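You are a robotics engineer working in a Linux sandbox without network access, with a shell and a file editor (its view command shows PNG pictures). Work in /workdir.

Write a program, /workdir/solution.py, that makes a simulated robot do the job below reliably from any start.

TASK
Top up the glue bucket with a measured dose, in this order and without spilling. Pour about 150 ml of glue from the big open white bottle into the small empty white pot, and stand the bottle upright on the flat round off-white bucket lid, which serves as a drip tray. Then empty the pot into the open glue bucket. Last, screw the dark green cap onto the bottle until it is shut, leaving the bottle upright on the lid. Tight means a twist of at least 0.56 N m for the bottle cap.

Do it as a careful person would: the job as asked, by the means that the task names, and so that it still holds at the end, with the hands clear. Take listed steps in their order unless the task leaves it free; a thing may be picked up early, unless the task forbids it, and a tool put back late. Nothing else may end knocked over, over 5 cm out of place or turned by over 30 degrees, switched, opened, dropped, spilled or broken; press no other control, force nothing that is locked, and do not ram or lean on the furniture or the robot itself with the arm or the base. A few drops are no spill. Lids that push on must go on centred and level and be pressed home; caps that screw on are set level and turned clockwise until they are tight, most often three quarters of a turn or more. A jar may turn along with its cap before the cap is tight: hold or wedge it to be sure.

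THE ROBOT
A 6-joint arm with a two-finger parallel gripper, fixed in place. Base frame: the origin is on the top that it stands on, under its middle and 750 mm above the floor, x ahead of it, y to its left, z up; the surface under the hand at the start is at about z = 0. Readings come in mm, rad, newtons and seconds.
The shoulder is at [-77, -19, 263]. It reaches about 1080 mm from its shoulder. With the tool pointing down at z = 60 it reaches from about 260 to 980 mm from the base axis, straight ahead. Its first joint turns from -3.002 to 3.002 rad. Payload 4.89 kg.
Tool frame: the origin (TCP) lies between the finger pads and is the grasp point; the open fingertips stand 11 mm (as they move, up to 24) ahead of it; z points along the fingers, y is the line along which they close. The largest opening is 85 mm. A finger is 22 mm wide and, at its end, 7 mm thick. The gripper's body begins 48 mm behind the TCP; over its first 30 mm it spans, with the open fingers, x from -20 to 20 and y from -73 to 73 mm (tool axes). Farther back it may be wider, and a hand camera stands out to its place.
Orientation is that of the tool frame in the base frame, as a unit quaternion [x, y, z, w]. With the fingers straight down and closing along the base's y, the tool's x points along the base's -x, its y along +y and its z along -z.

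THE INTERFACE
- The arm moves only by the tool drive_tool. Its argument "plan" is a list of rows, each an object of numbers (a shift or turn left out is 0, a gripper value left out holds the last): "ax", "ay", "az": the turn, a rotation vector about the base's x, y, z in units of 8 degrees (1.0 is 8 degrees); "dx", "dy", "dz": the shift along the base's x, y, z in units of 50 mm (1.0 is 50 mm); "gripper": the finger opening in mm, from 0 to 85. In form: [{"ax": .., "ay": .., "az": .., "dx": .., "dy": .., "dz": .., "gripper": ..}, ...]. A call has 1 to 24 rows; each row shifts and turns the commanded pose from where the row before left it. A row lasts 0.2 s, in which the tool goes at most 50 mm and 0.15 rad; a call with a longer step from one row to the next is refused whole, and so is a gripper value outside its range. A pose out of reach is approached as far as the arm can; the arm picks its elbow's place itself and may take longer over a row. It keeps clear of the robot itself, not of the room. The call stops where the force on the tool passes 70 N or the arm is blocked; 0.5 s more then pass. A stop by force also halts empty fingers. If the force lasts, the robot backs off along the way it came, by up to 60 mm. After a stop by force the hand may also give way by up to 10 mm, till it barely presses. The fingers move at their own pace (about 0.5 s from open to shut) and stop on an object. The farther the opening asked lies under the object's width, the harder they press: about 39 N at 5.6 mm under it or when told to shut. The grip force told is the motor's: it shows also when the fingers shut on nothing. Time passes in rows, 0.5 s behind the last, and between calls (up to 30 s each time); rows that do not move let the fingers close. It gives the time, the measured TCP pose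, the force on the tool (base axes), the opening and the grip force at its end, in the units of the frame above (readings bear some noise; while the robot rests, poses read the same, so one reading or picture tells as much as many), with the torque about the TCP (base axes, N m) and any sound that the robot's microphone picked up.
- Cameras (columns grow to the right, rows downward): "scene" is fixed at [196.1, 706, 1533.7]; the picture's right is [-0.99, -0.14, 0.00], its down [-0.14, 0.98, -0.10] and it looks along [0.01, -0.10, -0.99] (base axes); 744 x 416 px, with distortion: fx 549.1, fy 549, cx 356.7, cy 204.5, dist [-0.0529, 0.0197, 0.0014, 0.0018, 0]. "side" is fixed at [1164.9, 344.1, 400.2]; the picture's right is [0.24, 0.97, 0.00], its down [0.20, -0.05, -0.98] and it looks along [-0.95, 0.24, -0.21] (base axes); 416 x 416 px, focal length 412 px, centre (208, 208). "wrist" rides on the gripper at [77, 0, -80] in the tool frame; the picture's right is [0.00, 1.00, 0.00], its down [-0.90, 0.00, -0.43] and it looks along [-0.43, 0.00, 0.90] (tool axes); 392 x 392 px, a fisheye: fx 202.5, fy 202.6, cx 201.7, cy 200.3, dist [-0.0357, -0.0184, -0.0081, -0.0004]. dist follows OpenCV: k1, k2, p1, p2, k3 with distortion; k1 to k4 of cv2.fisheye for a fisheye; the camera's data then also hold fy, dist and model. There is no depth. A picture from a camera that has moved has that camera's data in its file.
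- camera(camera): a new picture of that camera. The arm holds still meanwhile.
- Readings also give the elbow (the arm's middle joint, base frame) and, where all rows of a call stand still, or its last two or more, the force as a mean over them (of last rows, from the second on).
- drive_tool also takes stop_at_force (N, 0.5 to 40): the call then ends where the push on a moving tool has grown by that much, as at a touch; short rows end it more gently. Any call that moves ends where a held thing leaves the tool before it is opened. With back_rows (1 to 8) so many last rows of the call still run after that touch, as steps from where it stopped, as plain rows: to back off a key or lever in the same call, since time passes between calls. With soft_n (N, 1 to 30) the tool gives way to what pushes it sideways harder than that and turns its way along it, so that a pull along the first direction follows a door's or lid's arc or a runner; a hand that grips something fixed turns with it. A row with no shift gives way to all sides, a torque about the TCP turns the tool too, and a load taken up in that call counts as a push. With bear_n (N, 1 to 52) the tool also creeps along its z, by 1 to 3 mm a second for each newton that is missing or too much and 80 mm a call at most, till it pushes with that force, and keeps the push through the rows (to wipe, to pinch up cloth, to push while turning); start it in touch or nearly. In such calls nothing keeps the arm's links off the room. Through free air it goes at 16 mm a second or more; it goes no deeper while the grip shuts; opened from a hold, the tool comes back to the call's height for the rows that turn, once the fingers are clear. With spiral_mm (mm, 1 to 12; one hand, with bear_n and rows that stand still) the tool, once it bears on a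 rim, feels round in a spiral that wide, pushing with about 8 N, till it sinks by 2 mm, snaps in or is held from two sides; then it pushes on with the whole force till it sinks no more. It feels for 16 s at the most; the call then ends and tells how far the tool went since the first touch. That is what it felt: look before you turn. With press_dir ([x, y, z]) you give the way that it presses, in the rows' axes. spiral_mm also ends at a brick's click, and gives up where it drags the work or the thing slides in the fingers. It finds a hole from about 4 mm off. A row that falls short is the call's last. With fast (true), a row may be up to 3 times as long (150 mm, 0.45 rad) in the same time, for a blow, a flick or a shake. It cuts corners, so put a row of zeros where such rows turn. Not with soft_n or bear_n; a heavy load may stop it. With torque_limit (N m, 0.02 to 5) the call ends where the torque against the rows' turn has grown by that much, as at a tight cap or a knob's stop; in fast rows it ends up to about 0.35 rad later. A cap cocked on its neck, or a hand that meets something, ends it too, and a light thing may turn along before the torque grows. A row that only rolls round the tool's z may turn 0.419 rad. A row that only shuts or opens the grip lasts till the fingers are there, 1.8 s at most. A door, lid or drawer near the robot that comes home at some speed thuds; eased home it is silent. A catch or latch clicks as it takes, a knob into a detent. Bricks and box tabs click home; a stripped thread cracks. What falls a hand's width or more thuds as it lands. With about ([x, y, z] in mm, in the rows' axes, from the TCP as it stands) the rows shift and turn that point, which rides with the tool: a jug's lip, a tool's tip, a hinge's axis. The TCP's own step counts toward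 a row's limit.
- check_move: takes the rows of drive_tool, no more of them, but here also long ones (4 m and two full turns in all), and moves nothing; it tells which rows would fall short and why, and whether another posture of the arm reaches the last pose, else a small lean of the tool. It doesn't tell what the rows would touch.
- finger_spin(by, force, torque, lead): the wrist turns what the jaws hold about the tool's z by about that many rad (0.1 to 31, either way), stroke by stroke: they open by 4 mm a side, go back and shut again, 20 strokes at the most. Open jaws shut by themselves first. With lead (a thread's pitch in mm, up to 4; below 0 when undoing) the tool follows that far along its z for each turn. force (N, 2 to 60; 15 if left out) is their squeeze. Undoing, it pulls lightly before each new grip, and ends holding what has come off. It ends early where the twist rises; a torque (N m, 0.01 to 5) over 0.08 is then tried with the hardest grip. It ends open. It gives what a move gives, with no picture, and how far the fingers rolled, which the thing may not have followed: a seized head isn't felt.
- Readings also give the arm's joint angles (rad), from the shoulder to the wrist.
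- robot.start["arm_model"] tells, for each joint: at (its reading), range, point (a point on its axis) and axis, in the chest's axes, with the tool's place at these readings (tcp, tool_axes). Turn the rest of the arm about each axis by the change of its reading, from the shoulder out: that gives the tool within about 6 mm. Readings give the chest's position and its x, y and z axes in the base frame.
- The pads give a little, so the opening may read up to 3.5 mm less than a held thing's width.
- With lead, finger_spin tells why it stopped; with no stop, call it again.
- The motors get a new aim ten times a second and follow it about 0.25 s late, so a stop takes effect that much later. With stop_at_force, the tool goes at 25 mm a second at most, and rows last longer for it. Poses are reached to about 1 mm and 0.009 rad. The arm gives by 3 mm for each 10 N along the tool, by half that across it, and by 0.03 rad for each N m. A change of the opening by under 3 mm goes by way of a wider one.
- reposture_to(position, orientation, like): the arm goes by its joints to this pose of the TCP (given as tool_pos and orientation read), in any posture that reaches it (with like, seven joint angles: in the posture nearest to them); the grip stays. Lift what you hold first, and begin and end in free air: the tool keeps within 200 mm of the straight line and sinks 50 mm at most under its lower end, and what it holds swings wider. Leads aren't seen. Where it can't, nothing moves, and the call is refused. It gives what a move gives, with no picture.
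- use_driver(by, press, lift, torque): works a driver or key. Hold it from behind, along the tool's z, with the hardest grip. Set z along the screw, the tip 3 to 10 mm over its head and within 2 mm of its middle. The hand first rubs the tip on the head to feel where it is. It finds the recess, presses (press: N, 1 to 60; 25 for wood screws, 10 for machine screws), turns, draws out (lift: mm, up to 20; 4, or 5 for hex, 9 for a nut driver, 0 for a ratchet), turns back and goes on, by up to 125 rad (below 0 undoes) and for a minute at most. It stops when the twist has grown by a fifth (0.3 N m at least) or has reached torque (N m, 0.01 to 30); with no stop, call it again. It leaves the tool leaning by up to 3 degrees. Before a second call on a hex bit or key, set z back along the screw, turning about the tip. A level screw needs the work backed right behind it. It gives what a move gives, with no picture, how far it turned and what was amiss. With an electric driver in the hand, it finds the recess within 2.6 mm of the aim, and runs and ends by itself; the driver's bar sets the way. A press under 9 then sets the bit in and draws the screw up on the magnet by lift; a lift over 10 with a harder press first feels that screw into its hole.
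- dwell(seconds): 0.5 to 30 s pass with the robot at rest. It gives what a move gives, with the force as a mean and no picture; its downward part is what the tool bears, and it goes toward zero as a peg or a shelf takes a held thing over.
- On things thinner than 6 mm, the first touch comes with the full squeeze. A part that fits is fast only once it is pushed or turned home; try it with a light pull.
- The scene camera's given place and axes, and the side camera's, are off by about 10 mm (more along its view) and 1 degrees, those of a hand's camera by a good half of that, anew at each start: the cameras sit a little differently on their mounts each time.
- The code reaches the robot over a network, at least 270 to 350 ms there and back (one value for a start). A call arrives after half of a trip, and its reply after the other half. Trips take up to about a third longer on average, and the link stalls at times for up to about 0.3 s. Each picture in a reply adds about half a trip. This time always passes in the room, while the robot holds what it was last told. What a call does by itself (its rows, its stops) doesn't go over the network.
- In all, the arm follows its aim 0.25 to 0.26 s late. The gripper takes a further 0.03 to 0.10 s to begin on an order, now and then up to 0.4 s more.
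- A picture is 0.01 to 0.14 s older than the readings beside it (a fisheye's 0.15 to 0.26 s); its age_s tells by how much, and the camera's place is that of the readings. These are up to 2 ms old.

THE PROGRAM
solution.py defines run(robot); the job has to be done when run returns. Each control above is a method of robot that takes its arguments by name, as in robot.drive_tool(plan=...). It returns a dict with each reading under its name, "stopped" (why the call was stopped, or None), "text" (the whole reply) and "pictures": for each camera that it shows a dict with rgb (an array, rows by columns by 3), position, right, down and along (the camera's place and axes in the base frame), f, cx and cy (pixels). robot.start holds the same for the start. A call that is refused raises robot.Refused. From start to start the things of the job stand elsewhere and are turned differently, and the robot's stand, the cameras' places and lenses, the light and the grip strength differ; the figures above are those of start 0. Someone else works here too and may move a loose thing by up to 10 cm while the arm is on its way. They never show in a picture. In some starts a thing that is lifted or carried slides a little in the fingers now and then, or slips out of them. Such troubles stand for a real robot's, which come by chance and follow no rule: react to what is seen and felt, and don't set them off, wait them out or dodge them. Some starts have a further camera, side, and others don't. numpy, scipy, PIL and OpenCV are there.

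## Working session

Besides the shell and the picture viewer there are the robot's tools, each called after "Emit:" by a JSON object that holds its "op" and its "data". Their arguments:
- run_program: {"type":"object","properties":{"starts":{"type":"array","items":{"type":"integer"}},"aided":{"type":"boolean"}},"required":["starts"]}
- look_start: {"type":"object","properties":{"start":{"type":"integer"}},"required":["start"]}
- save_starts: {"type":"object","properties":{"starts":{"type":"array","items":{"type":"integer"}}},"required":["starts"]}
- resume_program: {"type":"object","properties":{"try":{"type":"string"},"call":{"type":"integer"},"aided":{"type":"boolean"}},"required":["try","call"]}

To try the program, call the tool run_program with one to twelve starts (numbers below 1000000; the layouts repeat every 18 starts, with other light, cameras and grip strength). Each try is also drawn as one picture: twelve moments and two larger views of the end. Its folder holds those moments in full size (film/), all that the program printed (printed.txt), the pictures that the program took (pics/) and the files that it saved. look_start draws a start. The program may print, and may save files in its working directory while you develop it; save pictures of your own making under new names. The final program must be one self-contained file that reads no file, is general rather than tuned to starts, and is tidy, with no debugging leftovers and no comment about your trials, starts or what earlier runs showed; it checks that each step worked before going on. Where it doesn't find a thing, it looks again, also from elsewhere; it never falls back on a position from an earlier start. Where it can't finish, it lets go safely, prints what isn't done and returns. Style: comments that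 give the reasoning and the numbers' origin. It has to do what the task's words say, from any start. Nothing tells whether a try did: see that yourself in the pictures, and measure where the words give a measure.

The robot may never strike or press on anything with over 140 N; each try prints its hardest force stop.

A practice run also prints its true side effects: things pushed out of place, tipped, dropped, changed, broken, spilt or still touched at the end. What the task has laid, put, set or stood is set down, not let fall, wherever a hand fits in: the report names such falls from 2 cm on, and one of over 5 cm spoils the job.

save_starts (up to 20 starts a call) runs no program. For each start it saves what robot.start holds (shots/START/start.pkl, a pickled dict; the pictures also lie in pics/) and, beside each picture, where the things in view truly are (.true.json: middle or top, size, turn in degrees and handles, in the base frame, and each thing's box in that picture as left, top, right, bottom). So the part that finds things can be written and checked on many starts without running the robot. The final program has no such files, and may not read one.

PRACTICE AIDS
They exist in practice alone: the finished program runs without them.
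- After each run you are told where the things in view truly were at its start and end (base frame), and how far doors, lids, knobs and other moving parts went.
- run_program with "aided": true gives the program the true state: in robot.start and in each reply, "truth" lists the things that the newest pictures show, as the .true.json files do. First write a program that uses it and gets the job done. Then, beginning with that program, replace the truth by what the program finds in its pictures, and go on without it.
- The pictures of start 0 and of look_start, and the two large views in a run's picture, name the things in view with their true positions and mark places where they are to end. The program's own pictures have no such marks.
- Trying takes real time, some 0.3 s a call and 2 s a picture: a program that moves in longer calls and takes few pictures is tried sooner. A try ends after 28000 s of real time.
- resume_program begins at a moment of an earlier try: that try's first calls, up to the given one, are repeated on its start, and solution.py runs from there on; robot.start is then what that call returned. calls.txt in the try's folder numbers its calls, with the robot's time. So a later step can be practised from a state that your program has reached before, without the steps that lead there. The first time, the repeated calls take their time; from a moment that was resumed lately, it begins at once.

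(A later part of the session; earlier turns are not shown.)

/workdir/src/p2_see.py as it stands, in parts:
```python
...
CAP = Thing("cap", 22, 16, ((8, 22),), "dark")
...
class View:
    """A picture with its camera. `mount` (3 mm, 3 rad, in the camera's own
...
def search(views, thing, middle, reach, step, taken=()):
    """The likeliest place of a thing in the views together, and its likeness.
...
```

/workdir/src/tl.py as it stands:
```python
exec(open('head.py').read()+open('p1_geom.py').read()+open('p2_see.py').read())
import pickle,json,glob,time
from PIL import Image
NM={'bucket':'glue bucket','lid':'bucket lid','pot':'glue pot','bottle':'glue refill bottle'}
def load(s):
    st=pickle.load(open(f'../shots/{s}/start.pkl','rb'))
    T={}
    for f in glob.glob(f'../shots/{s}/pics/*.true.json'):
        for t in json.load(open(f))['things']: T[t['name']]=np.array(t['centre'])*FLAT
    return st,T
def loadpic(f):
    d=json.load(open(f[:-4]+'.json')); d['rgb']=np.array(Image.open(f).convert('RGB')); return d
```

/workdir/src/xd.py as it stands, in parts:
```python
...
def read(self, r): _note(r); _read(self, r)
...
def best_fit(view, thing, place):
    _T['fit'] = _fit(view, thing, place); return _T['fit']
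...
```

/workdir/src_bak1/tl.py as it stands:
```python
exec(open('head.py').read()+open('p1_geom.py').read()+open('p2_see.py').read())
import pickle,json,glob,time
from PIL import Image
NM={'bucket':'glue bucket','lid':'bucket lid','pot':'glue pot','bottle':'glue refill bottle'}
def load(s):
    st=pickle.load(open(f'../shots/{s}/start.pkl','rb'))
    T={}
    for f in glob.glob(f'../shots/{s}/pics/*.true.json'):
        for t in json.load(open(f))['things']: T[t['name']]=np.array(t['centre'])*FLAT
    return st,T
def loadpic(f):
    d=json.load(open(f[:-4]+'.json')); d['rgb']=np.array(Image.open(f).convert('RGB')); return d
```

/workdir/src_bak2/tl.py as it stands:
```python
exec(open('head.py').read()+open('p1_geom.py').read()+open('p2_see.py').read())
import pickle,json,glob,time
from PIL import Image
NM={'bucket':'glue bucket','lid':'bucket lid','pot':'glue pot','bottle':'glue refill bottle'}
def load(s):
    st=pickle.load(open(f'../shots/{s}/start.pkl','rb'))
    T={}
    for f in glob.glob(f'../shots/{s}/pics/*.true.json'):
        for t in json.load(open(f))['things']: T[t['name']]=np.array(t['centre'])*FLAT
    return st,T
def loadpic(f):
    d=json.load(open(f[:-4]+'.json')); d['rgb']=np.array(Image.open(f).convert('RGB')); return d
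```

View /tmp/m.png

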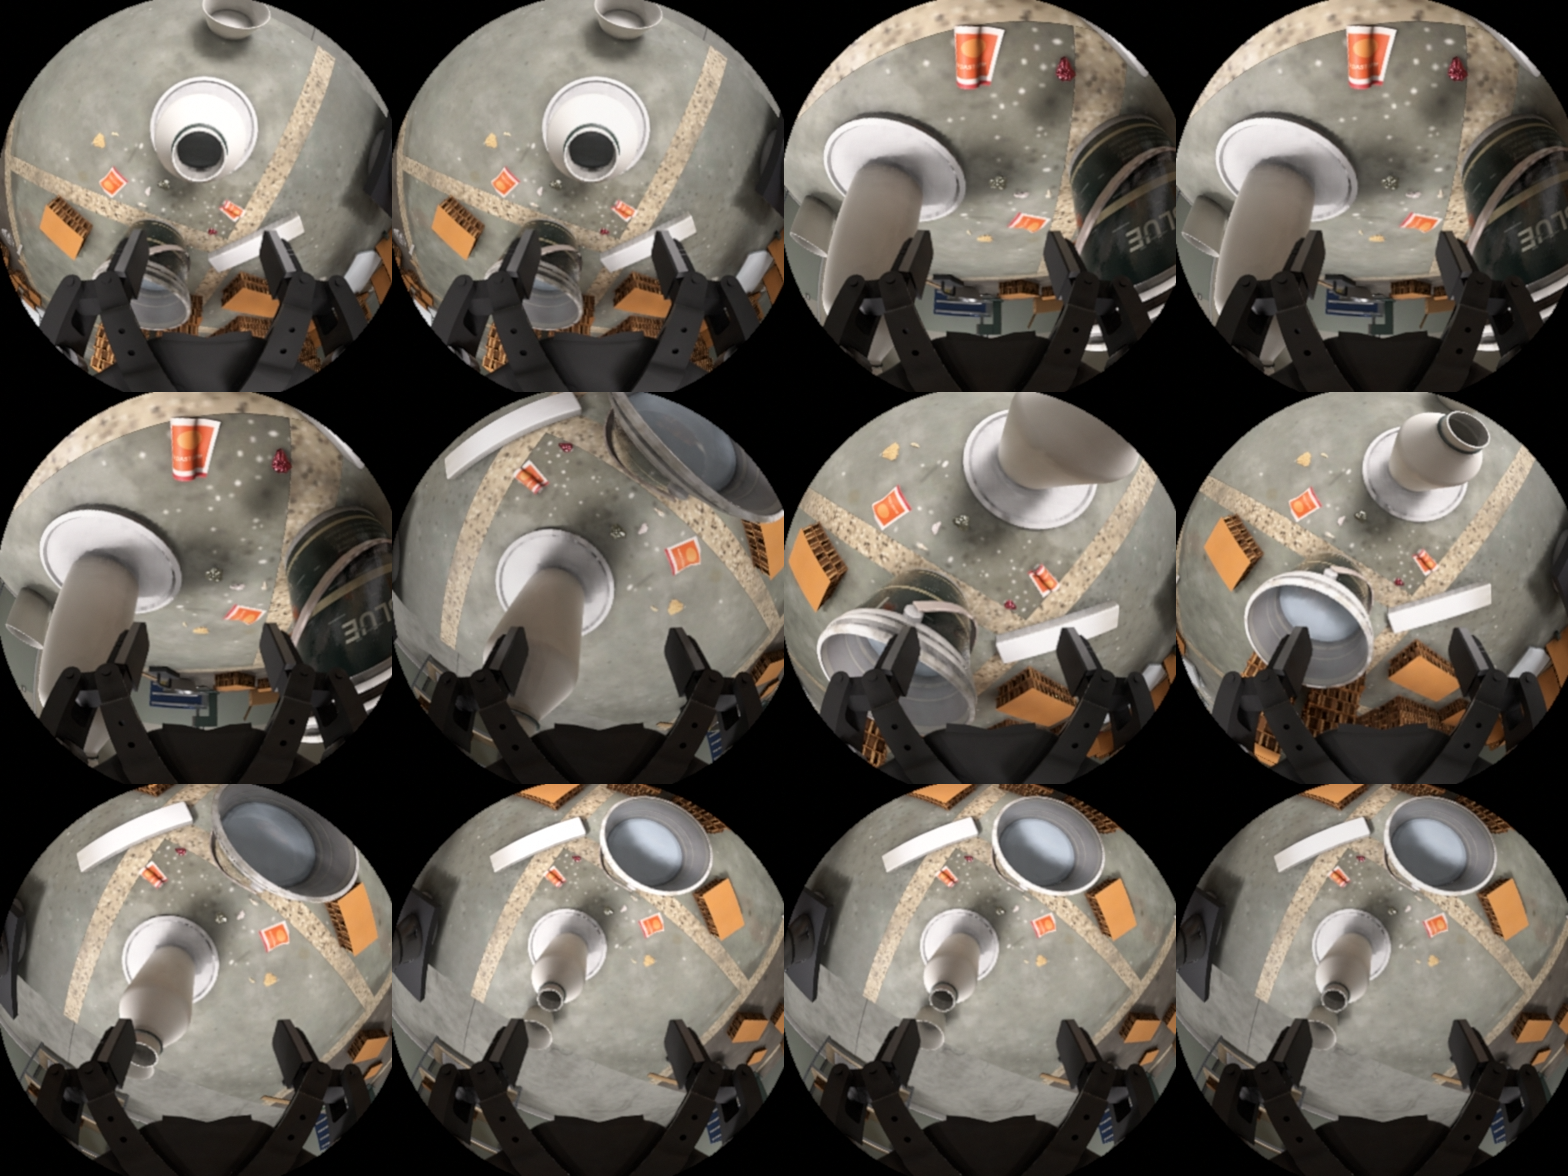

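```bash
cd /workdir/src; cat > t18.py <<'E'
exec(open('tl.py').read())
np.set_printoptions(precision=1,suppress=True,linewidth=200)
for run,c in (('035_start0',None),('035_start1',None),('036_start5',(0,830)),('036_start2',(0,830)),('041_start16',(800,-30)),('039_start20',(0,830)),('039_start38',(0,830))):
    if c is None:
        import re; m=re.search(r"'le cap', \[([-\d.]+), ([-\d.]+), 8.0",open(f'../runs/{run}/printed.txt').read()); c=(float(m[1]),float(m[2]))
    c=np.array([*c,0.]); out=[]
    for f in sorted(glob.glob(f'../runs/{run}/pics/*_scene.png'))[:3]+sorted(glob.glob(f'../runs/{run}/pics/*_wrist.png'))[1:5]:
        v=View(loadpic(f)); p,s=search([v],CAP,c,50,2.5); fit=best_fit(v,CAP,p)
        out.append('%s s%.2f sh%.2f r%.1f'%(f[-9],s,fit.share,fit.radius))
    print(run,' | '.join(out))
print('false ones')
for f in sorted(glob.glob('../runs/041_start16/pics/*.png')):
    if int(f[-13:-10])>=186:
        v=View(loadpic(f)); p,s=search([v],CAP,np.array([520,180,0.]),450,2.5); fit=best_fit(v,CAP,p); print(f[-13:-4],p[:2],'s%.2f sh%.2f r%.1f'%(s,fit.share,fit.radius),end=' | ')
E
python t18.py
```

```text
035_start0 s s0.91 sh0.96 r22.0 | s s0.92 sh1.00 r22.0 | s s0.92 sh0.97 r22.1 | w s0.83 sh1.00 r21.2 | w s0.76 sh0.60 r21.0 | w s0.65 sh0.53 r19.5 | w s0.00 sh0.00 r22.0
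035_start1 s s0.90 sh1.00 r21.8 | s s0.89 sh1.00 r21.8 | s s0.90 sh0.94 r21.8 | w s0.37 sh0.00 r22.0 | w s0.80 sh0.84 r21.2 | w s0.00 sh0.00 r22.0 | w s0.77 sh0.60 r21.0
036_start5 s s0.86 sh0.98 r22.2 | s s0.86 sh0.98 r22.1 | s s0.86 sh1.00 r22.2 | w s0.86 sh0.99 r21.7 | w s0.78 sh0.87 r21.8 | w s0.84 sh0.99 r21.0 | w s0.87 sh1.00 r21.0
036_start2 s s0.89 sh0.97 r22.1 | s s0.90 sh0.98 r22.1 | s s0.90 sh0.98 r22.1 | w s0.81 sh0.99 r22.0 | w s0.80 sh0.92 r21.6 | w s0.85 sh0.96 r21.0 | w s0.79 sh1.00 r21.7
041_start16 s s0.89 sh1.00 r21.9 | s s0.89 sh1.00 r22.0 | s s0.38 sh0.43 r21.4 | w s0.77 sh1.00 r21.2 | w s0.88 sh1.00 r20.2 | w s0.88 sh1.00 r20.9 | w s0.87 sh1.00 r21.5
039_start20 s s0.91 sh1.00 r22.4 | s s0.91 sh0.99 r22.3 | s s0.91 sh0.96 r22.3 | w s0.83 sh1.00 r22.0 | w s0.79 sh1.00 r21.9 | w s0.83 sh0.84 r21.1 | w s0.81 sh1.00 r21.5
039_start38 s s0.92 sh0.97 r21.9 | s s0.92 sh0.93 r21.8 | s s0.92 sh0.90 r21.8 | w s0.85 sh1.00 r21.4 | w s0.81 sh1.00 r21.4 | w s0.87 sh0.61 r21.0 | w s0.82 sh1.00 r21.0
false onesTraceback (most recent call last):
  File "/workdir/src/t18.py", line 13, in <module>
    if int(f[-13:-10])>=186:
       ~~~^^^^^^^^^^^^
ValueError: invalid literal for int() with base 10: '/00'
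```

```bash
cd /workdir/src; cat b.sh; wc -l *.py | tail -40; cat head.py dbg.py p1_geom.py
```

```text
cd /workdir/src; (for f in head.py dbg.py p1_geom.py p2_see.py p3_world.py p4_arm.py p5_plan.py p6_hand.py p7_job.py "$@"; do cat $f; printf '\n\n'; done) > ../solution.py; python -c "exec(open('../solution.py').read())"
    10 head.py
    18 lvl.py
    17 lvl2.py
   128 p1_geom.py
   173 p2_see.py
   177 p3_world.py
   100 p4_arm.py
   237 p5_plan.py
   274 p6_hand.py
   339 p7_job.py
    25 t1.py
    13 t10.py
    12 t11.py
    14 t12.py
    12 t13.py
     6 t14.py
    14 t15.py
     8 t16.py
    30 t17.py
    14 t18.py
    17 t2.py
    34 t3.py
    38 t4.py
    15 t5.py
     8 t6.py
     8 t7.py
    19 t8.py
    14 t9.py
    12 tl.py
    12 tw.py
    16 x1.py
     5 x2.py
     8 x3.py
    23 x4.py
    29 x5.py
    27 x6.py
    25 x7.py
    51 xd.py
    20 xe.py
  2010 total
from itertools import product
from typing import NamedTuple

import cv2
import numpy as np
from scipy import ndimage, optimize, sparse
from scipy.sparse.csgraph import dijkstra
from scipy.spatial import ConvexHull
from scipy.spatial.transform import Rotation

np.set_printoptions(precision=2, suppress=True, linewidth=200)
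def log(*a): print('#', *a, flush=True)
# ---------------------------------------------------------------- geometry

UP = np.array([0.0, 0.0, 1.0])
FLAT = np.array([1.0, 1.0, 0.0])
rad = np.radians
norm = np.linalg.norm


def heading(angle):
    """Level unit vector(s) at an angle from the base's x."""
    return np.stack([np.cos(angle), np.sin(angle), np.zeros_like(angle, float)], -1)


def level_gap(a, b):
    """Distance between points, seen from above."""
    return norm((a - b) * FLAT, axis=-1)


def bearing(v):
    return np.arctan2(v[..., 1], v[..., 0])


def wrap(angle):
    return (angle + np.pi) % (2 * np.pi) - np.pi


def turn(rotvec):
    return Rotation.from_rotvec(rotvec).as_matrix()


def turn_between(a, b):
    """Rotation vector, in base axes, that takes orientation a to b."""
    return Rotation.from_matrix(b @ np.swapaxes(a, -1, -2)).as_rotvec()


def axes(z, x):
    return np.stack([x, np.cross(z, x), z], -1)


class Pose(NamedTuple):
    p: np.ndarray
    R: np.ndarray

    def shifted(self, by):
        return Pose(self.p + by, self.R)

    def backed(self, by):
        """Drawn back along the fingers."""
        return self.shifted(-by * self.R[:, 2])

    def turned(self, rotvec, pivot):
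        Q = turn(rotvec)
        return Pose(pivot + Q @ (self.p - pivot), Q @ self.R)

    def rolled(self, angle):
        """Turned clockwise, as seen from above."""
        return self.turned(-angle * UP, self.p)


def leaning(toward, lean=0.0):
    """Fingers down, pointing by `lean` toward a heading. The camera is on the
    side that they point to, so it is the upper side."""
    ahead = heading(toward)
    return axes(np.sin(lean) * ahead - np.cos(lean) * UP, np.cos(lean) * ahead + np.sin(lean) * UP)


def line(a, b, step=45.0, angle=0.14):
    """Poses on the straight way from a to b, without a. The default steps lie
    just under a row's limits of 50 mm and 0.15 rad."""
    rotvec = turn_between(a.R, b.R)
    n = int(np.ceil(max(norm(b.p - a.p) / step, norm(rotvec) / angle, 1)))
    return [Pose(a.p + (b.p - a.p) * k / n, turn(rotvec * k / n) @ a.R) for k in range(1, n + 1)]


# -------------------------------------------------------------- kinematics
# Lengths and ranges are those of robot.start["arm_model"]. The joints are the
# six that move: base, shoulder, elbow and three of the wrist.

SHOULDER = np.array([60.0, 0.0, 263.0])
UPPER_ARM, FOREARM, SIDE_STEP, WRIST_STEP, HAND = 425.0, 392.2, 133.3, 99.7, 242.0
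JOINT_LOW = np.array([-2.96, -1.65, 0.04, -1.15, -2.96, -3.05])
JOINT_HIGH = np.array([2.96, 1.95, 2.86, 4.76, 2.96, 3.05])
MOVING = [0, 1, 3, 4, 5, 6]


def dot(a, b):
    return (a * b).sum(-1)


def solve(poses):
    """Joint angles (n, 6), elbow up, for a list of poses or a pose of arrays;
    NaN where out of reach."""
    p, R = poses if isinstance(poses, Pose) else map(np.array, zip(*poses))
    z = R[:, :, 2]
    wrist = p - HAND * z - SHOULDER
    with np.errstate(invalid="ignore"):
        q1 = wrap(bearing(wrist) - np.arcsin(SIDE_STEP / norm(wrist[:, :2], axis=1)))
        out, side = heading(q1), heading(q1 + np.pi / 2)
        q5 = np.arccos(dot(z, side))
        pitch = np.arctan2(-z[:, 2], dot(z, out))
        link = np.sin(pitch)[:, None] * out + np.cos(pitch)[:, None] * UP
        end = wrist - WRIST_STEP * link
        r, h = dot(end, out), end[:, 2]
        q3 = np.arccos((r * r + h * h - UPPER_ARM ** 2 - FOREARM ** 2) / (2 * UPPER_ARM * FOREARM))
    q2 = np.arctan2(r, h) - np.arctan2(FOREARM * np.sin(q3), UPPER_ARM + FOREARM * np.cos(q3))
    q4 = wrap(q2 + q3 + np.pi / 2 - pitch - 1.8) + 1.8  # 1.8 is the middle of its range
    q6 = np.arctan2(dot(R[:, :, 1], link), -dot(R[:, :, 0], link))
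    return np.column_stack([q1, q2, q3, q4, q5, q6])


def forward(q):
    """TCP (n, 3), tool axes (n, 3, 3) and balls (n, m, 3) along the arm's links."""
    q1, q2, q3, q4, q5, q6 = (q[:, i, None] for i in range(6))
    out, side = heading(q[:, 0]), heading(q[:, 0] + np.pi / 2)

    def ray(angle):
        return np.sin(angle) * out + np.cos(angle) * UP

    pitch = q2 + q3 + np.pi / 2 - q4
    elbow = SHOULDER + UPPER_ARM * ray(q2)
    end = elbow + FOREARM * ray(q2 + q3)
    wrist = end + SIDE_STEP * side + WRIST_STEP * ray(pitch)
    z = np.cos(q5) * side + np.sin(q5) * ray(pitch + np.pi / 2)
    x = -np.cos(q6) * ray(pitch) - np.sin(q6) * np.cross(z, ray(pitch))
    balls = [SHOULDER + (elbow - SHOULDER) * k + 137 * side for k in (0.5, 0.75, 1)]
    balls += [elbow + (end - elbow) * k for k in (0, 0.25, 0.5, 0.75, 1)]
    balls += [end + SIDE_STEP * side, wrist]
    return wrist + HAND * z, axes(z, x), np.stack(balls, 1)
```

```bash
cd /workdir/src; cat p2_see.py
```

```text
# ------------------------------------------------------------------ seeing

class Thing(NamedTuple):
    """An upright round thing. `rings` are the (height, radius) of its outlines,
    the sharpest first; `edge` tells how that one looks from inside outward."""
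    name: str
    radius: float
    height: float
    rings: tuple
    edge: str


# Sizes in mm, as measured on the things.
BUCKET = Thing("bucket", 93, 190, ((190, 89.5),), "line")
LID = Thing("lid", 101, 9, ((6, 101),), "bright")
POT = Thing("pot", 55, 90, ((90, 54),), "line")
BOTTLE = Thing("bottle", 50, 238, ((238, 19), (219, 21), (160, 50)), "line")
CAP = Thing("cap", 22, 16, ((8, 22),), "dark")
THINGS = (LID, BUCKET, BOTTLE, POT, CAP)  # the easiest to see first
# Changes of brightness from pixel to pixel that count as half an edge: just
# over the grain for thin rims, and over a soft shadow's for the cap.
FAINT = {"line": 0.015, "bright": 0.03, "dark": 0.07}


class View:
    """A picture with its camera. `mount` (3 mm, 3 rad, in the camera's own
    axes) corrects the camera's given place."""

    def __init__(self, picture, mount=np.zeros(6)):
        self.picture = picture
        self.fisheye = picture.get("model") == "fisheye"
        self.focal = np.array([picture["f"], picture.get("fy", picture["f"])])
        self.middle = np.array([picture["cx"], picture["cy"]])
        self.dist = np.array(picture.get("dist", np.zeros(5)), float)
        self.rgb = np.asarray(picture["rgb"], np.float32)
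        self.correct(mount)

    def correct(self, mount):
        given = np.column_stack([self.picture[k] for k in ("right", "down", "along")])
        self.place = self.picture["position"] + given @ mount[:3]
        self.axes = given @ turn(mount[3:])

    def local(self, points):
        return (points - self.place) @ self.axes

    def on_level(self, local_ray, z):
        ray = self.axes @ local_ray
        return self.place + ray * (z - self.place[2]) / ray[2]

    def pixels(self, points):
        """Where points fall in the picture, and whether they are in view."""
        x, y, z = np.moveaxis(self.local(points), -1, 0)
        k = self.dist
        off_axis = np.arctan2(np.hypot(x, y), z)
        if self.fisheye:
            gain = off_axis * np.polyval([*k[3::-1], 1], off_axis ** 2) / (np.hypot(x, y) + 1e-9)
            x, y = x * gain, y * gain
        else:
            x, y = x / np.maximum(z, 1), y / np.maximum(z, 1)
            r2 = x * x + y * y
            gain = np.polyval([k[4], k[1], k[0], 1], r2)
            x, y = (x * gain + 2 * k[2] * x * y + k[3] * (r2 + 2 * x * x),
                    y * gain + 2 * k[3] * x * y + k[2] * (r2 + 2 * y * y))
        uv = np.float32(np.stack([x, y], -1) * self.focal + self.middle)
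        # The fisheye's image circle ends 1 rad off its axis. The open fingers
        # reach up to 0.13 rad under the axis, the gripper's body to 0.55 rad.
        seen = (off_axis < 1.0) & (uv > 2).all(-1) & (uv < np.array(self.rgb.shape[1::-1]) - 3).all(-1)
        if self.fisheye:
            seen &= (y < 0.13) | ((y < 0.55) & (abs(x) < 0.28))
        return uv, seen

    def whiteness(self, points, thing=None):
        """Log of the weakest colour channel: differences don't depend on exposure.
        For the cap, green counts as darker still, which tells it from its shadow."""
        uv, seen = self.pixels(points)
        rgb = np.log(cv2.remap(self.rgb, uv, None, cv2.INTER_LINEAR) + 15)
        return (4 * rgb[..., 0] - 3 * rgb[..., 1] if thing is CAP else rgb.min(-1)), seen

    def footprint(self, point):
        """Size of a pixel at a point, in mm."""
        return norm(point - self.place) / self.focal[0]


def grid(middle, reach, step):
    ticks = np.arange(-round(reach / step), round(reach / step) + 1) * step
    x, y = np.meshgrid(middle[0] + ticks, middle[1] + ticks, indexing="ij")
    return np.stack([x, y, np.zeros_like(x)], -1)


def correlate(image, kernel):
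    return cv2.filter2D(np.float32(image), -1, np.float32(kernel), borderType=cv2.BORDER_CONSTANT)


def likeness(view, thing, places, step):
    """For a grid of places: how much the view looks as if the thing stood
    there (1 at best), and which share of its outlines would be in view.

    The picture is laid out flat at a ring's height, where the ring is a circle
    of known size, and the edges that run along such a circle are counted."""
    score = share = 0
    for z, radius in thing.rings:
        image, seen = view.whiteness(places + z * UP, thing)
        slope = ndimage.gaussian_filter(image, 0.8, (1, 0)) + 1j * ndimage.gaussian_filter(image, 0.8, (0, 1))
        slope *= seen / np.hypot(abs(slope), FAINT[thing.edge])
        offsets = grid((0, 0), radius + 4 * step, step)
        outward = np.exp(1j * bearing(offsets))
        ring = np.exp(-0.5 * ((norm(offsets, axis=-1) - radius) / max(step, 0.02 * radius)) ** 2)
        ring /= ring.sum()
        if thing.edge == "line":  # squared, a slope counts alike on both sides of a line
            slope, outward = slope ** 2, outward ** 2
        elif thing.edge == "bright":
            outward = -outward
        score += correlate(slope.real, ring * outward.real) + correlate(slope.imag, ring * outward.imag)
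        share += correlate(seen, ring)
    return score / len(thing.rings), share / len(thing.rings)


def search(views, thing, middle, reach, step, taken=()):
    """The likeliest place of a thing in the views together, and its likeness.
    `taken` lists (thing, place) of others, which it can't stand in."""
    places = grid(middle, reach + thing.radius + 4 * step, step) + middle[2] * UP
    score, share = np.sum([likeness(v, thing, places, step) for v in views], 0)
    score /= np.maximum(share, 0.8 if len(views) == 1 else 1.6)  # a glimpse counts for less
    score[level_gap(places, middle) > reach] = 0
    for other, place in taken:
        stackable = LID in (thing, other) and BUCKET not in (thing, other)
        if not stackable and abs(place[2] - middle[2]) <= LID.height:
            score[level_gap(places, place) < other.radius + thing.radius - 15] = 0
    best = np.unravel_index(score.argmax(), score.shape)
    return places[best], score[best]


class Fit(NamedTuple):
    place: np.ndarray
    radius: float
    share: float  # of the whole outline, that lies on the circle


def fit_ring(view, thing, place):
    """Fit a circle to a thing's sharpest outline, to a fraction of a pixel."""
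    z, radius = thing.rings[0]
    ring = place + z * UP
    unit = max(view.footprint(ring), 0.015 * radius)
    spokes = heading(np.arange(90) * 2 * np.pi / 90)
    # Seen aslant, the cap's outline is drawn out by its side, less its rounded edges.
    sight = ring - view.place
    bulge = (thing is CAP) * 0.4 * thing.height * abs(spokes @ sight / sight[2])
    for half in (3.5, 2.0):
        radii = radius + np.arange(-half - 2, half + 2.01, 0.125) * unit
        image, seen = view.whiteness(ring + spokes[:, None] * (radii + bulge[:, None])[..., None], thing)
        response = ndimage.gaussian_filter(image, (0.7, 7), (0, 2 if thing.edge == "line" else 1),
                                           mode=("wrap", "nearest"))[:, 16:-16]
        peak = (response if thing.edge == "dark" else -response).argmax(1)
        use = seen.all(1) & (peak > 0) & (peak < response.shape[1] - 1)
        if use.sum() < 25:
            return Fit(place, radius, 0.0)
        excess = radii[16:-16][peak][use] - radius

        def misfit(x):  # shift in x and y, and growth of the radius, which is held back a little
            return np.append(excess - spokes[use, :2] @ x[:2] - x[2], x[2]) / unit

        x = optimize.least_squares(misfit, np.zeros(3), loss="cauchy", f_scale=0.4).x
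        ring, radius = ring + np.append(x[:2], 0), radius + x[2]
    return Fit(ring - z * UP, radius, (abs(misfit(x)[:-1]) < 0.6).sum() / len(spokes))


def best_fit(view, thing, place):
    """A fit reaches only 3 pixels, and from close by the search can be 6 off."""
    fit = fit_ring(view, thing, place)
    if 0.15 < fit.share < 0.8:
        offsets = [offset for offset in grid((0, 0), 6, 3).reshape(-1, 3) if 0 < norm(offset) < 7]
        fit = max([fit] + [fit_ring(view, thing, place + offset) for offset in offsets], key=lambda fit: fit.share)
    return fit
```

```bash
cd /workdir/src; cat p3_world.py p4_arm.py
```

```text
# ------------------------------------------------------------------- world

CELL = 15.0
CLUTTER_TOP = 375.0  # the stacks of card are up to 360 mm high
FOAM_HEIGHT = 30.0
# Balls round the arm's links, in the order of forward().
LINK_RADII = np.array([60, 60, 65, 60, 45, 45, 45, 60, 60, 60.0])


def arm_balls(q, opening):
    """Middles (n, m, 3) and radii (m) of balls that cover the arm and the hand.
    The hand's follow the gripper's given sizes and the camera's place."""
    p, R, links = forward(q)
    hand = [(0, 0, -95, 44), (0, 0, -140, 44), (0, 0, -190, 46), (77, 0, -92, 30), (45, 0, -115, 28)]
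    for side in (-1, 1):
        hand += [(0, side * (opening / 2 + 4), 12 - opening / 8, 12), (0, side * (opening / 2 + 14), -22, 17),
                 (0, side * (opening / 5 + 35), -58, 22)]
    hand = np.array(hand, float)
    middles = p[:, None] + hand[:, :3] @ np.swapaxes(R, 1, 2)
    return np.concatenate([links, middles], 1), np.append(LINK_RADII, hand[:, 3])


class World:
    """Where the job's things stand, and how high the clutter round them is."""

    def __init__(self):
        self.places = {}
        self.mounts = np.zeros((2, 6))  # of the scene camera and of the wrist camera
        self.cells = grid(SHOULDER, 1150, CELL)
        self.levels = np.arange(CELL, CLUTTER_TOP + 1, CELL)
        self.votes = np.zeros((2, len(self.levels)) + self.cells.shape[:2])
        self.foam = []
        self.bench = None  # the edges of an area that is known to be bench
        self.set_heights(np.where(level_gap(self.cells, SHOULDER) > 200, CLUTTER_TOP, 0))

    def view(self, picture):
        return View(picture, self.mounts[int(picture.get("model") == "fisheye")])

    def others(self, thing):
        return [(other, place) for other, place in self.places.items() if other is not thing]

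    def under(self, foot):
        """The point of the bench or the lid that is under `foot`."""
        return foot * FLAT + (level_gap(foot, self.places[LID]) < LID.radius) * LID.height * UP

    def put(self, thing, foot):
        self.places[thing] = foot * FLAT if thing is LID else self.under(foot)

    def even(self, thing, foot):
        """Whether a thing would stand level under `foot`."""
        return (level_gap(foot, self.places[LID]) < LID.radius - thing.radius - 5
                or self.ground(thing.radius + 8, thing)(foot[None])[0] == 0)

    def calibrate(self, sightings):
        """Find the cameras' mounts and the things' places that make all
        sightings (view, thing, ray) agree. Turned round on the wrist, a camera's
        error turns along, which tells it from an error of a place."""
        things = list(dict.fromkeys(thing for _, thing, _ in sightings))
        spread = np.array([[12, 12, 25, 0.02, 0.02, 0.02], [5, 5, 5, 0.01, 0.01, 0.01]])  # as the maker says

        def misfit(x):
            self.mounts = x[:12].reshape(2, 6)
            self.places.update(zip(things, np.pad(x[12:].reshape(-1, 2), ((0, 0), (0, 1)))))
            errors = [(self.mounts / spread).ravel()]
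            for view, thing, ray in sightings:
                view.correct(self.mounts[int(view.fisheye)])
                seen = view.on_level(ray, thing.rings[0][0])
                errors.append((seen - self.places[thing])[:2] / (0.25 * view.footprint(seen)))
            return np.concatenate(errors)

        guess = np.concatenate([self.mounts.ravel()] + [self.places[thing][:2] for thing in things])
        misfit(optimize.least_squares(misfit, guess, loss="soft_l1", x_scale="jac").x)

    def carve(self, view, q):
        """Let a view vote for each block of space on whether it is card, which
        is orange to brown. A block that shows anything else from some side is
        air, unless the arm or one of the things hides it there."""
        middles, radii = arm_balls(q[None], 85)
        balls = list(zip(middles[0], radii + 15))[:len(LINK_RADII) if view.fisheye else None]
        for thing, place in self.places.items():
            balls += [(place + z * UP, thing.radius + 12) for z in np.arange(thing.height - 30, 20, -30)]
        depth = np.full(view.rgb.shape[:2], np.inf, np.float32)
        for middle, radius in sorted(balls, key=lambda ball: -norm(ball[0] - view.place)):
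            if view.local(middle)[2] > radius:
                cv2.circle(depth, view.pixels(middle)[0].astype(int).tolist(), int(radius / view.footprint(middle)),
                           float(norm(middle - view.place)), -1)
        rgb = cv2.GaussianBlur(view.rgb, (0, 0), 1.0)
        red, blue = rgb[..., 0], rgb[..., 2]
        warmth, lit = (red - blue) / (red + blue + 10), red > 70
        card = warmth > np.median(warmth[lit]) + 0.17  # card is 0.25 to 0.5 over the bench, its tape 0.1
        look = np.float32(np.dstack([card, lit & ~ndimage.binary_dilation(card, iterations=3), depth]))
        for level, z in enumerate(self.levels):
            uv, seen = view.pixels(self.cells + z * UP)
            found = cv2.remap(look, uv, None, cv2.INTER_NEAREST)
            seen &= norm(self.cells + z * UP - view.place, axis=-1) < found[..., 2]
            self.votes[:, level] += np.moveaxis(found[..., :2], -1, 0) * seen
        # The foam strip is told by being much whiter than the bench beside it.
        white, seen = view.whiteness(self.cells + FOAM_HEIGHT * UP)
        self.foam.append(np.where(seen, ndimage.white_tophat(white, 6), np.nan))

    def settle(self):
        """Turn the votes into heights."""
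        card, air = self.votes
        solid = card >= 4 * air
        # Card doesn't float: nearly all blocks under a solid one are solid too.
        borne = np.cumsum(~solid, 0) <= self.levels[:, None, None] / CELL / 8
        heights = ((solid & borne & (card > 0)) * self.levels[:, None, None]).max(0)
        # Flat orange wrappers leave thin spikes: nothing under 45 mm wide is tall.
        heights = np.maximum(ndimage.grey_opening(heights, 3), np.minimum(heights, 10))
        foam = np.ma.masked_invalid(self.foam)
        foam = (foam.count(0) > 1) & (np.ma.median(foam, 0).filled(0) > 0.25)
        foam = ndimage.binary_opening(foam, np.ones((2, 2)))
        for thing, place in self.places.items():
            away = norm(self.cells - place, axis=-1) - thing.radius
            heights = np.where(away > 10, heights, 0)
            foam &= away > 30
        heights = np.maximum(heights, FOAM_HEIGHT * foam)
        # The robot's own foot plate.
        on_plate = (abs(self.cells[..., 0]) < 150) & (abs(self.cells[..., 1]) < 175)
        self.set_heights(np.where(on_plate, 110, heights))
        # Bench and floor look alike, but between the things and the robot there is bench.
        self.bench = ConvexHull([(0, 0)] + [place[:2] for place in self.places.values()]).equations

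    def off_bench(self, points):
        """How far points may lie beyond the bench's edge."""
        return np.maximum((points[:, :2] @ self.bench[:, :2].T + self.bench[:, 2]).max(1), 0)

    def set_heights(self, heights):
        self.heights = heights
        levels = np.arange(0, 600, CELL)[:, None, None]
        self.distances = ndimage.distance_transform_edt(levels >= np.where(heights > 20, heights + 1, 0), CELL)

    def cell_of(self, points):
        return np.moveaxis((points - self.cells[0, 0])[..., :2] / CELL, -1, 0)

    def ground(self, radius, thing=None):
        """A function that gives the height of the highest thing under a disc,
        leaving out `thing`."""
        disc = norm(grid((0, 0), radius, CELL), axis=-1) <= radius
        heights = ndimage.grey_dilation(self.heights, footprint=disc)

        def height(points):
            under = ndimage.map_coordinates(heights, self.cell_of(points), order=0, mode="nearest")
            for other, place in self.others(thing):
                near = level_gap(points, place) < radius + other.radius
                under = np.maximum(under, near * (place[2] + other.height))
            return under

        return height

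    def rooms(self, q, opening, thing=None):
        """For each posture, the least gap in mm between the arm and all but
        `thing`; far below zero if the arm can't take it."""
        possible = ((q > JOINT_LOW + 0.03) & (q < JOINT_HIGH - 0.03)).all(1)
        q = np.nan_to_num(q)
        middles, radii = arm_balls(q, opening)
        gaps = ndimage.map_coordinates(self.distances, [middles[..., 2] / CELL, *self.cell_of(middles)],
                                       order=1, mode="nearest") - CELL / 2
        for other, place in self.others(thing):
            beside = level_gap(middles, place) - other.radius
            above = middles[..., 2] - place[2] - other.height
            gaps = np.minimum(gaps, np.hypot(np.maximum(beside, 0), np.maximum(above, 0)))
        gaps = np.minimum(gaps, middles[..., 2]) - radii
        gaps[:, -6:][middles[:, -6:, 2] < 60] = np.inf  # the fingers may come down to the bench
        # A post stands behind the robot. By check_move, the elbow meets it when
        # the shoulder leans back farther than this, for these base angles.
        post = q[:, 1] - np.interp(q[:, 0], [0.4, 0.5, 0.6, 0.8, 1.0, 1.2, 1.35, 1.45],
                                   [-0.75, -0.48, -0.41, -0.32, -0.29, -0.32, -0.38, -0.75])
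        # Joints race near the stretched elbow and the straight wrist, and the
        # folded elbow brings the hand near the robot. 100 mm to the rad rates
        # that like a gap.
        awkward = np.min([q[:, 2] - 0.1, 2.9 - q[:, 2], 1.3 - abs(q[:, 4] - np.pi / 2)], 0)
        return np.where(possible, np.min([gaps.min(1), UPPER_ARM * post, 100 * awkward], 0), -1000)

    def room(self, q, opening, thing=None):
        """The least room over a run of postures, which must not leap."""
        return -1000 if abs(np.diff(q, axis=0)).max(initial=0) > 1 else self.rooms(q, opening, thing).min()
# --------------------------------------------------------------------- arm

GIVE = np.array([0.15, 0.15, 0.3])  # mm for each N on a hand that points down


class Trouble(Exception):
    """A step did not work; it may be tried again from a safe state."""


class Arm:
    """The robot's controls in terms of poses. Rows count from the commanded
    pose, which `aim` follows."""

    def __init__(self, robot):
        self.robot = robot
        self.read(robot.start)
        self.aim = self.pose

    def read(self, reply):
        self.pose = Pose(np.array(reply["tool_pos"], float), Rotation.from_quat(reply["orientation"]).as_matrix())
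        self.q = np.array(reply["joint angles"])[MOVING]
        self.width = reply["grip_width"]
        self.force = np.array(reply.get("mean force", reply["force"]))
        self.torque = np.array(reply["ft_torque"])

    def attempt(self, poses, opening=None, **options):
        """One row for each pose. Gives why the arm stopped early, or None."""
        for first in range(0, len(poses), 24):
            rows = poses[first:first + 24]
            plan = []
            for a, b in zip([self.aim] + rows, rows):
                step = np.append(turn_between(a.R, b.R) / rad(8), (b.p - a.p) / 50)
                plan.append(dict(zip(("ax", "ay", "az", "dx", "dy", "dz"), step.round(6).tolist())))
            if opening is not None:
                plan[0]["gripper"] = float(opening)
            try:
                reply = self.robot.drive_tool(plan=plan, **options)
            except self.robot.Refused as refusal:
                return "the move was refused: %s" % refusal
            self.read(reply)
            stopped, self.aim = reply["stopped"], rows[-1]
            if not stopped and (norm(self.pose.p - self.aim.p) > 15 + GIVE[2] * norm(self.force)
                                or norm(turn_between(self.pose.R, self.aim.R)) > 0.12):
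                stopped = "the arm fell short"
            if stopped or "bear_n" in options:
                self.aim = self.pose
            if stopped:
                return stopped
        return None

    def follow(self, poses, opening=None, **options):
        stopped = self.attempt(poses, opening, **options)
        if stopped:
            raise Trouble(stopped)

    def go(self, pose, step=45.0):
        self.follow(line(self.aim, pose, step))

    def settle(self, pose, step=20.0):
        """Go to a pose, then take out the millimetre or two by which it is missed."""
        self.go(pose, step)
        self.aim = self.pose
        self.go(pose)

    def touch(self, pose, force, step=5.0):
        """Go toward a pose until something pushes back. Tells whether it did."""
        stopped = self.attempt(line(self.aim, pose, step), stop_at_force=force)
        if stopped and "as much as was asked" not in stopped:
            raise Trouble(stopped)
        return bool(stopped)

    def grip(self, opening):
        self.attempt([self.aim], opening)

    def rest(self, seconds):
        self.read(self.robot.dwell(seconds=seconds))

    def picture(self, camera):
        return self.robot.camera(camera=camera)["pictures"][camera]


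def joint_path(corners):
    """Joint angles along straight lines between corners, close enough for rows."""
    path = []
    for a, b in zip(corners, corners[1:]):
        if path and (a == b).all():
            continue
        count = 8
        for _ in range(3):
            q = np.linspace(a, b, count + 1)
            p, R, _ = forward(q)
            longest = max(norm(np.diff(p, axis=0), axis=1).max() / 45,
                          norm(turn_between(R[:-1], R[1:]), axis=1).max() / 0.135)
            count = max(int(np.ceil(count * longest)), 1)
        path.append(np.linspace(a, b, count + 1)[1:])
    return np.vstack(path)


def poses_of(path):
    return [Pose(p, R) for p, R, _ in zip(*forward(path))]
```

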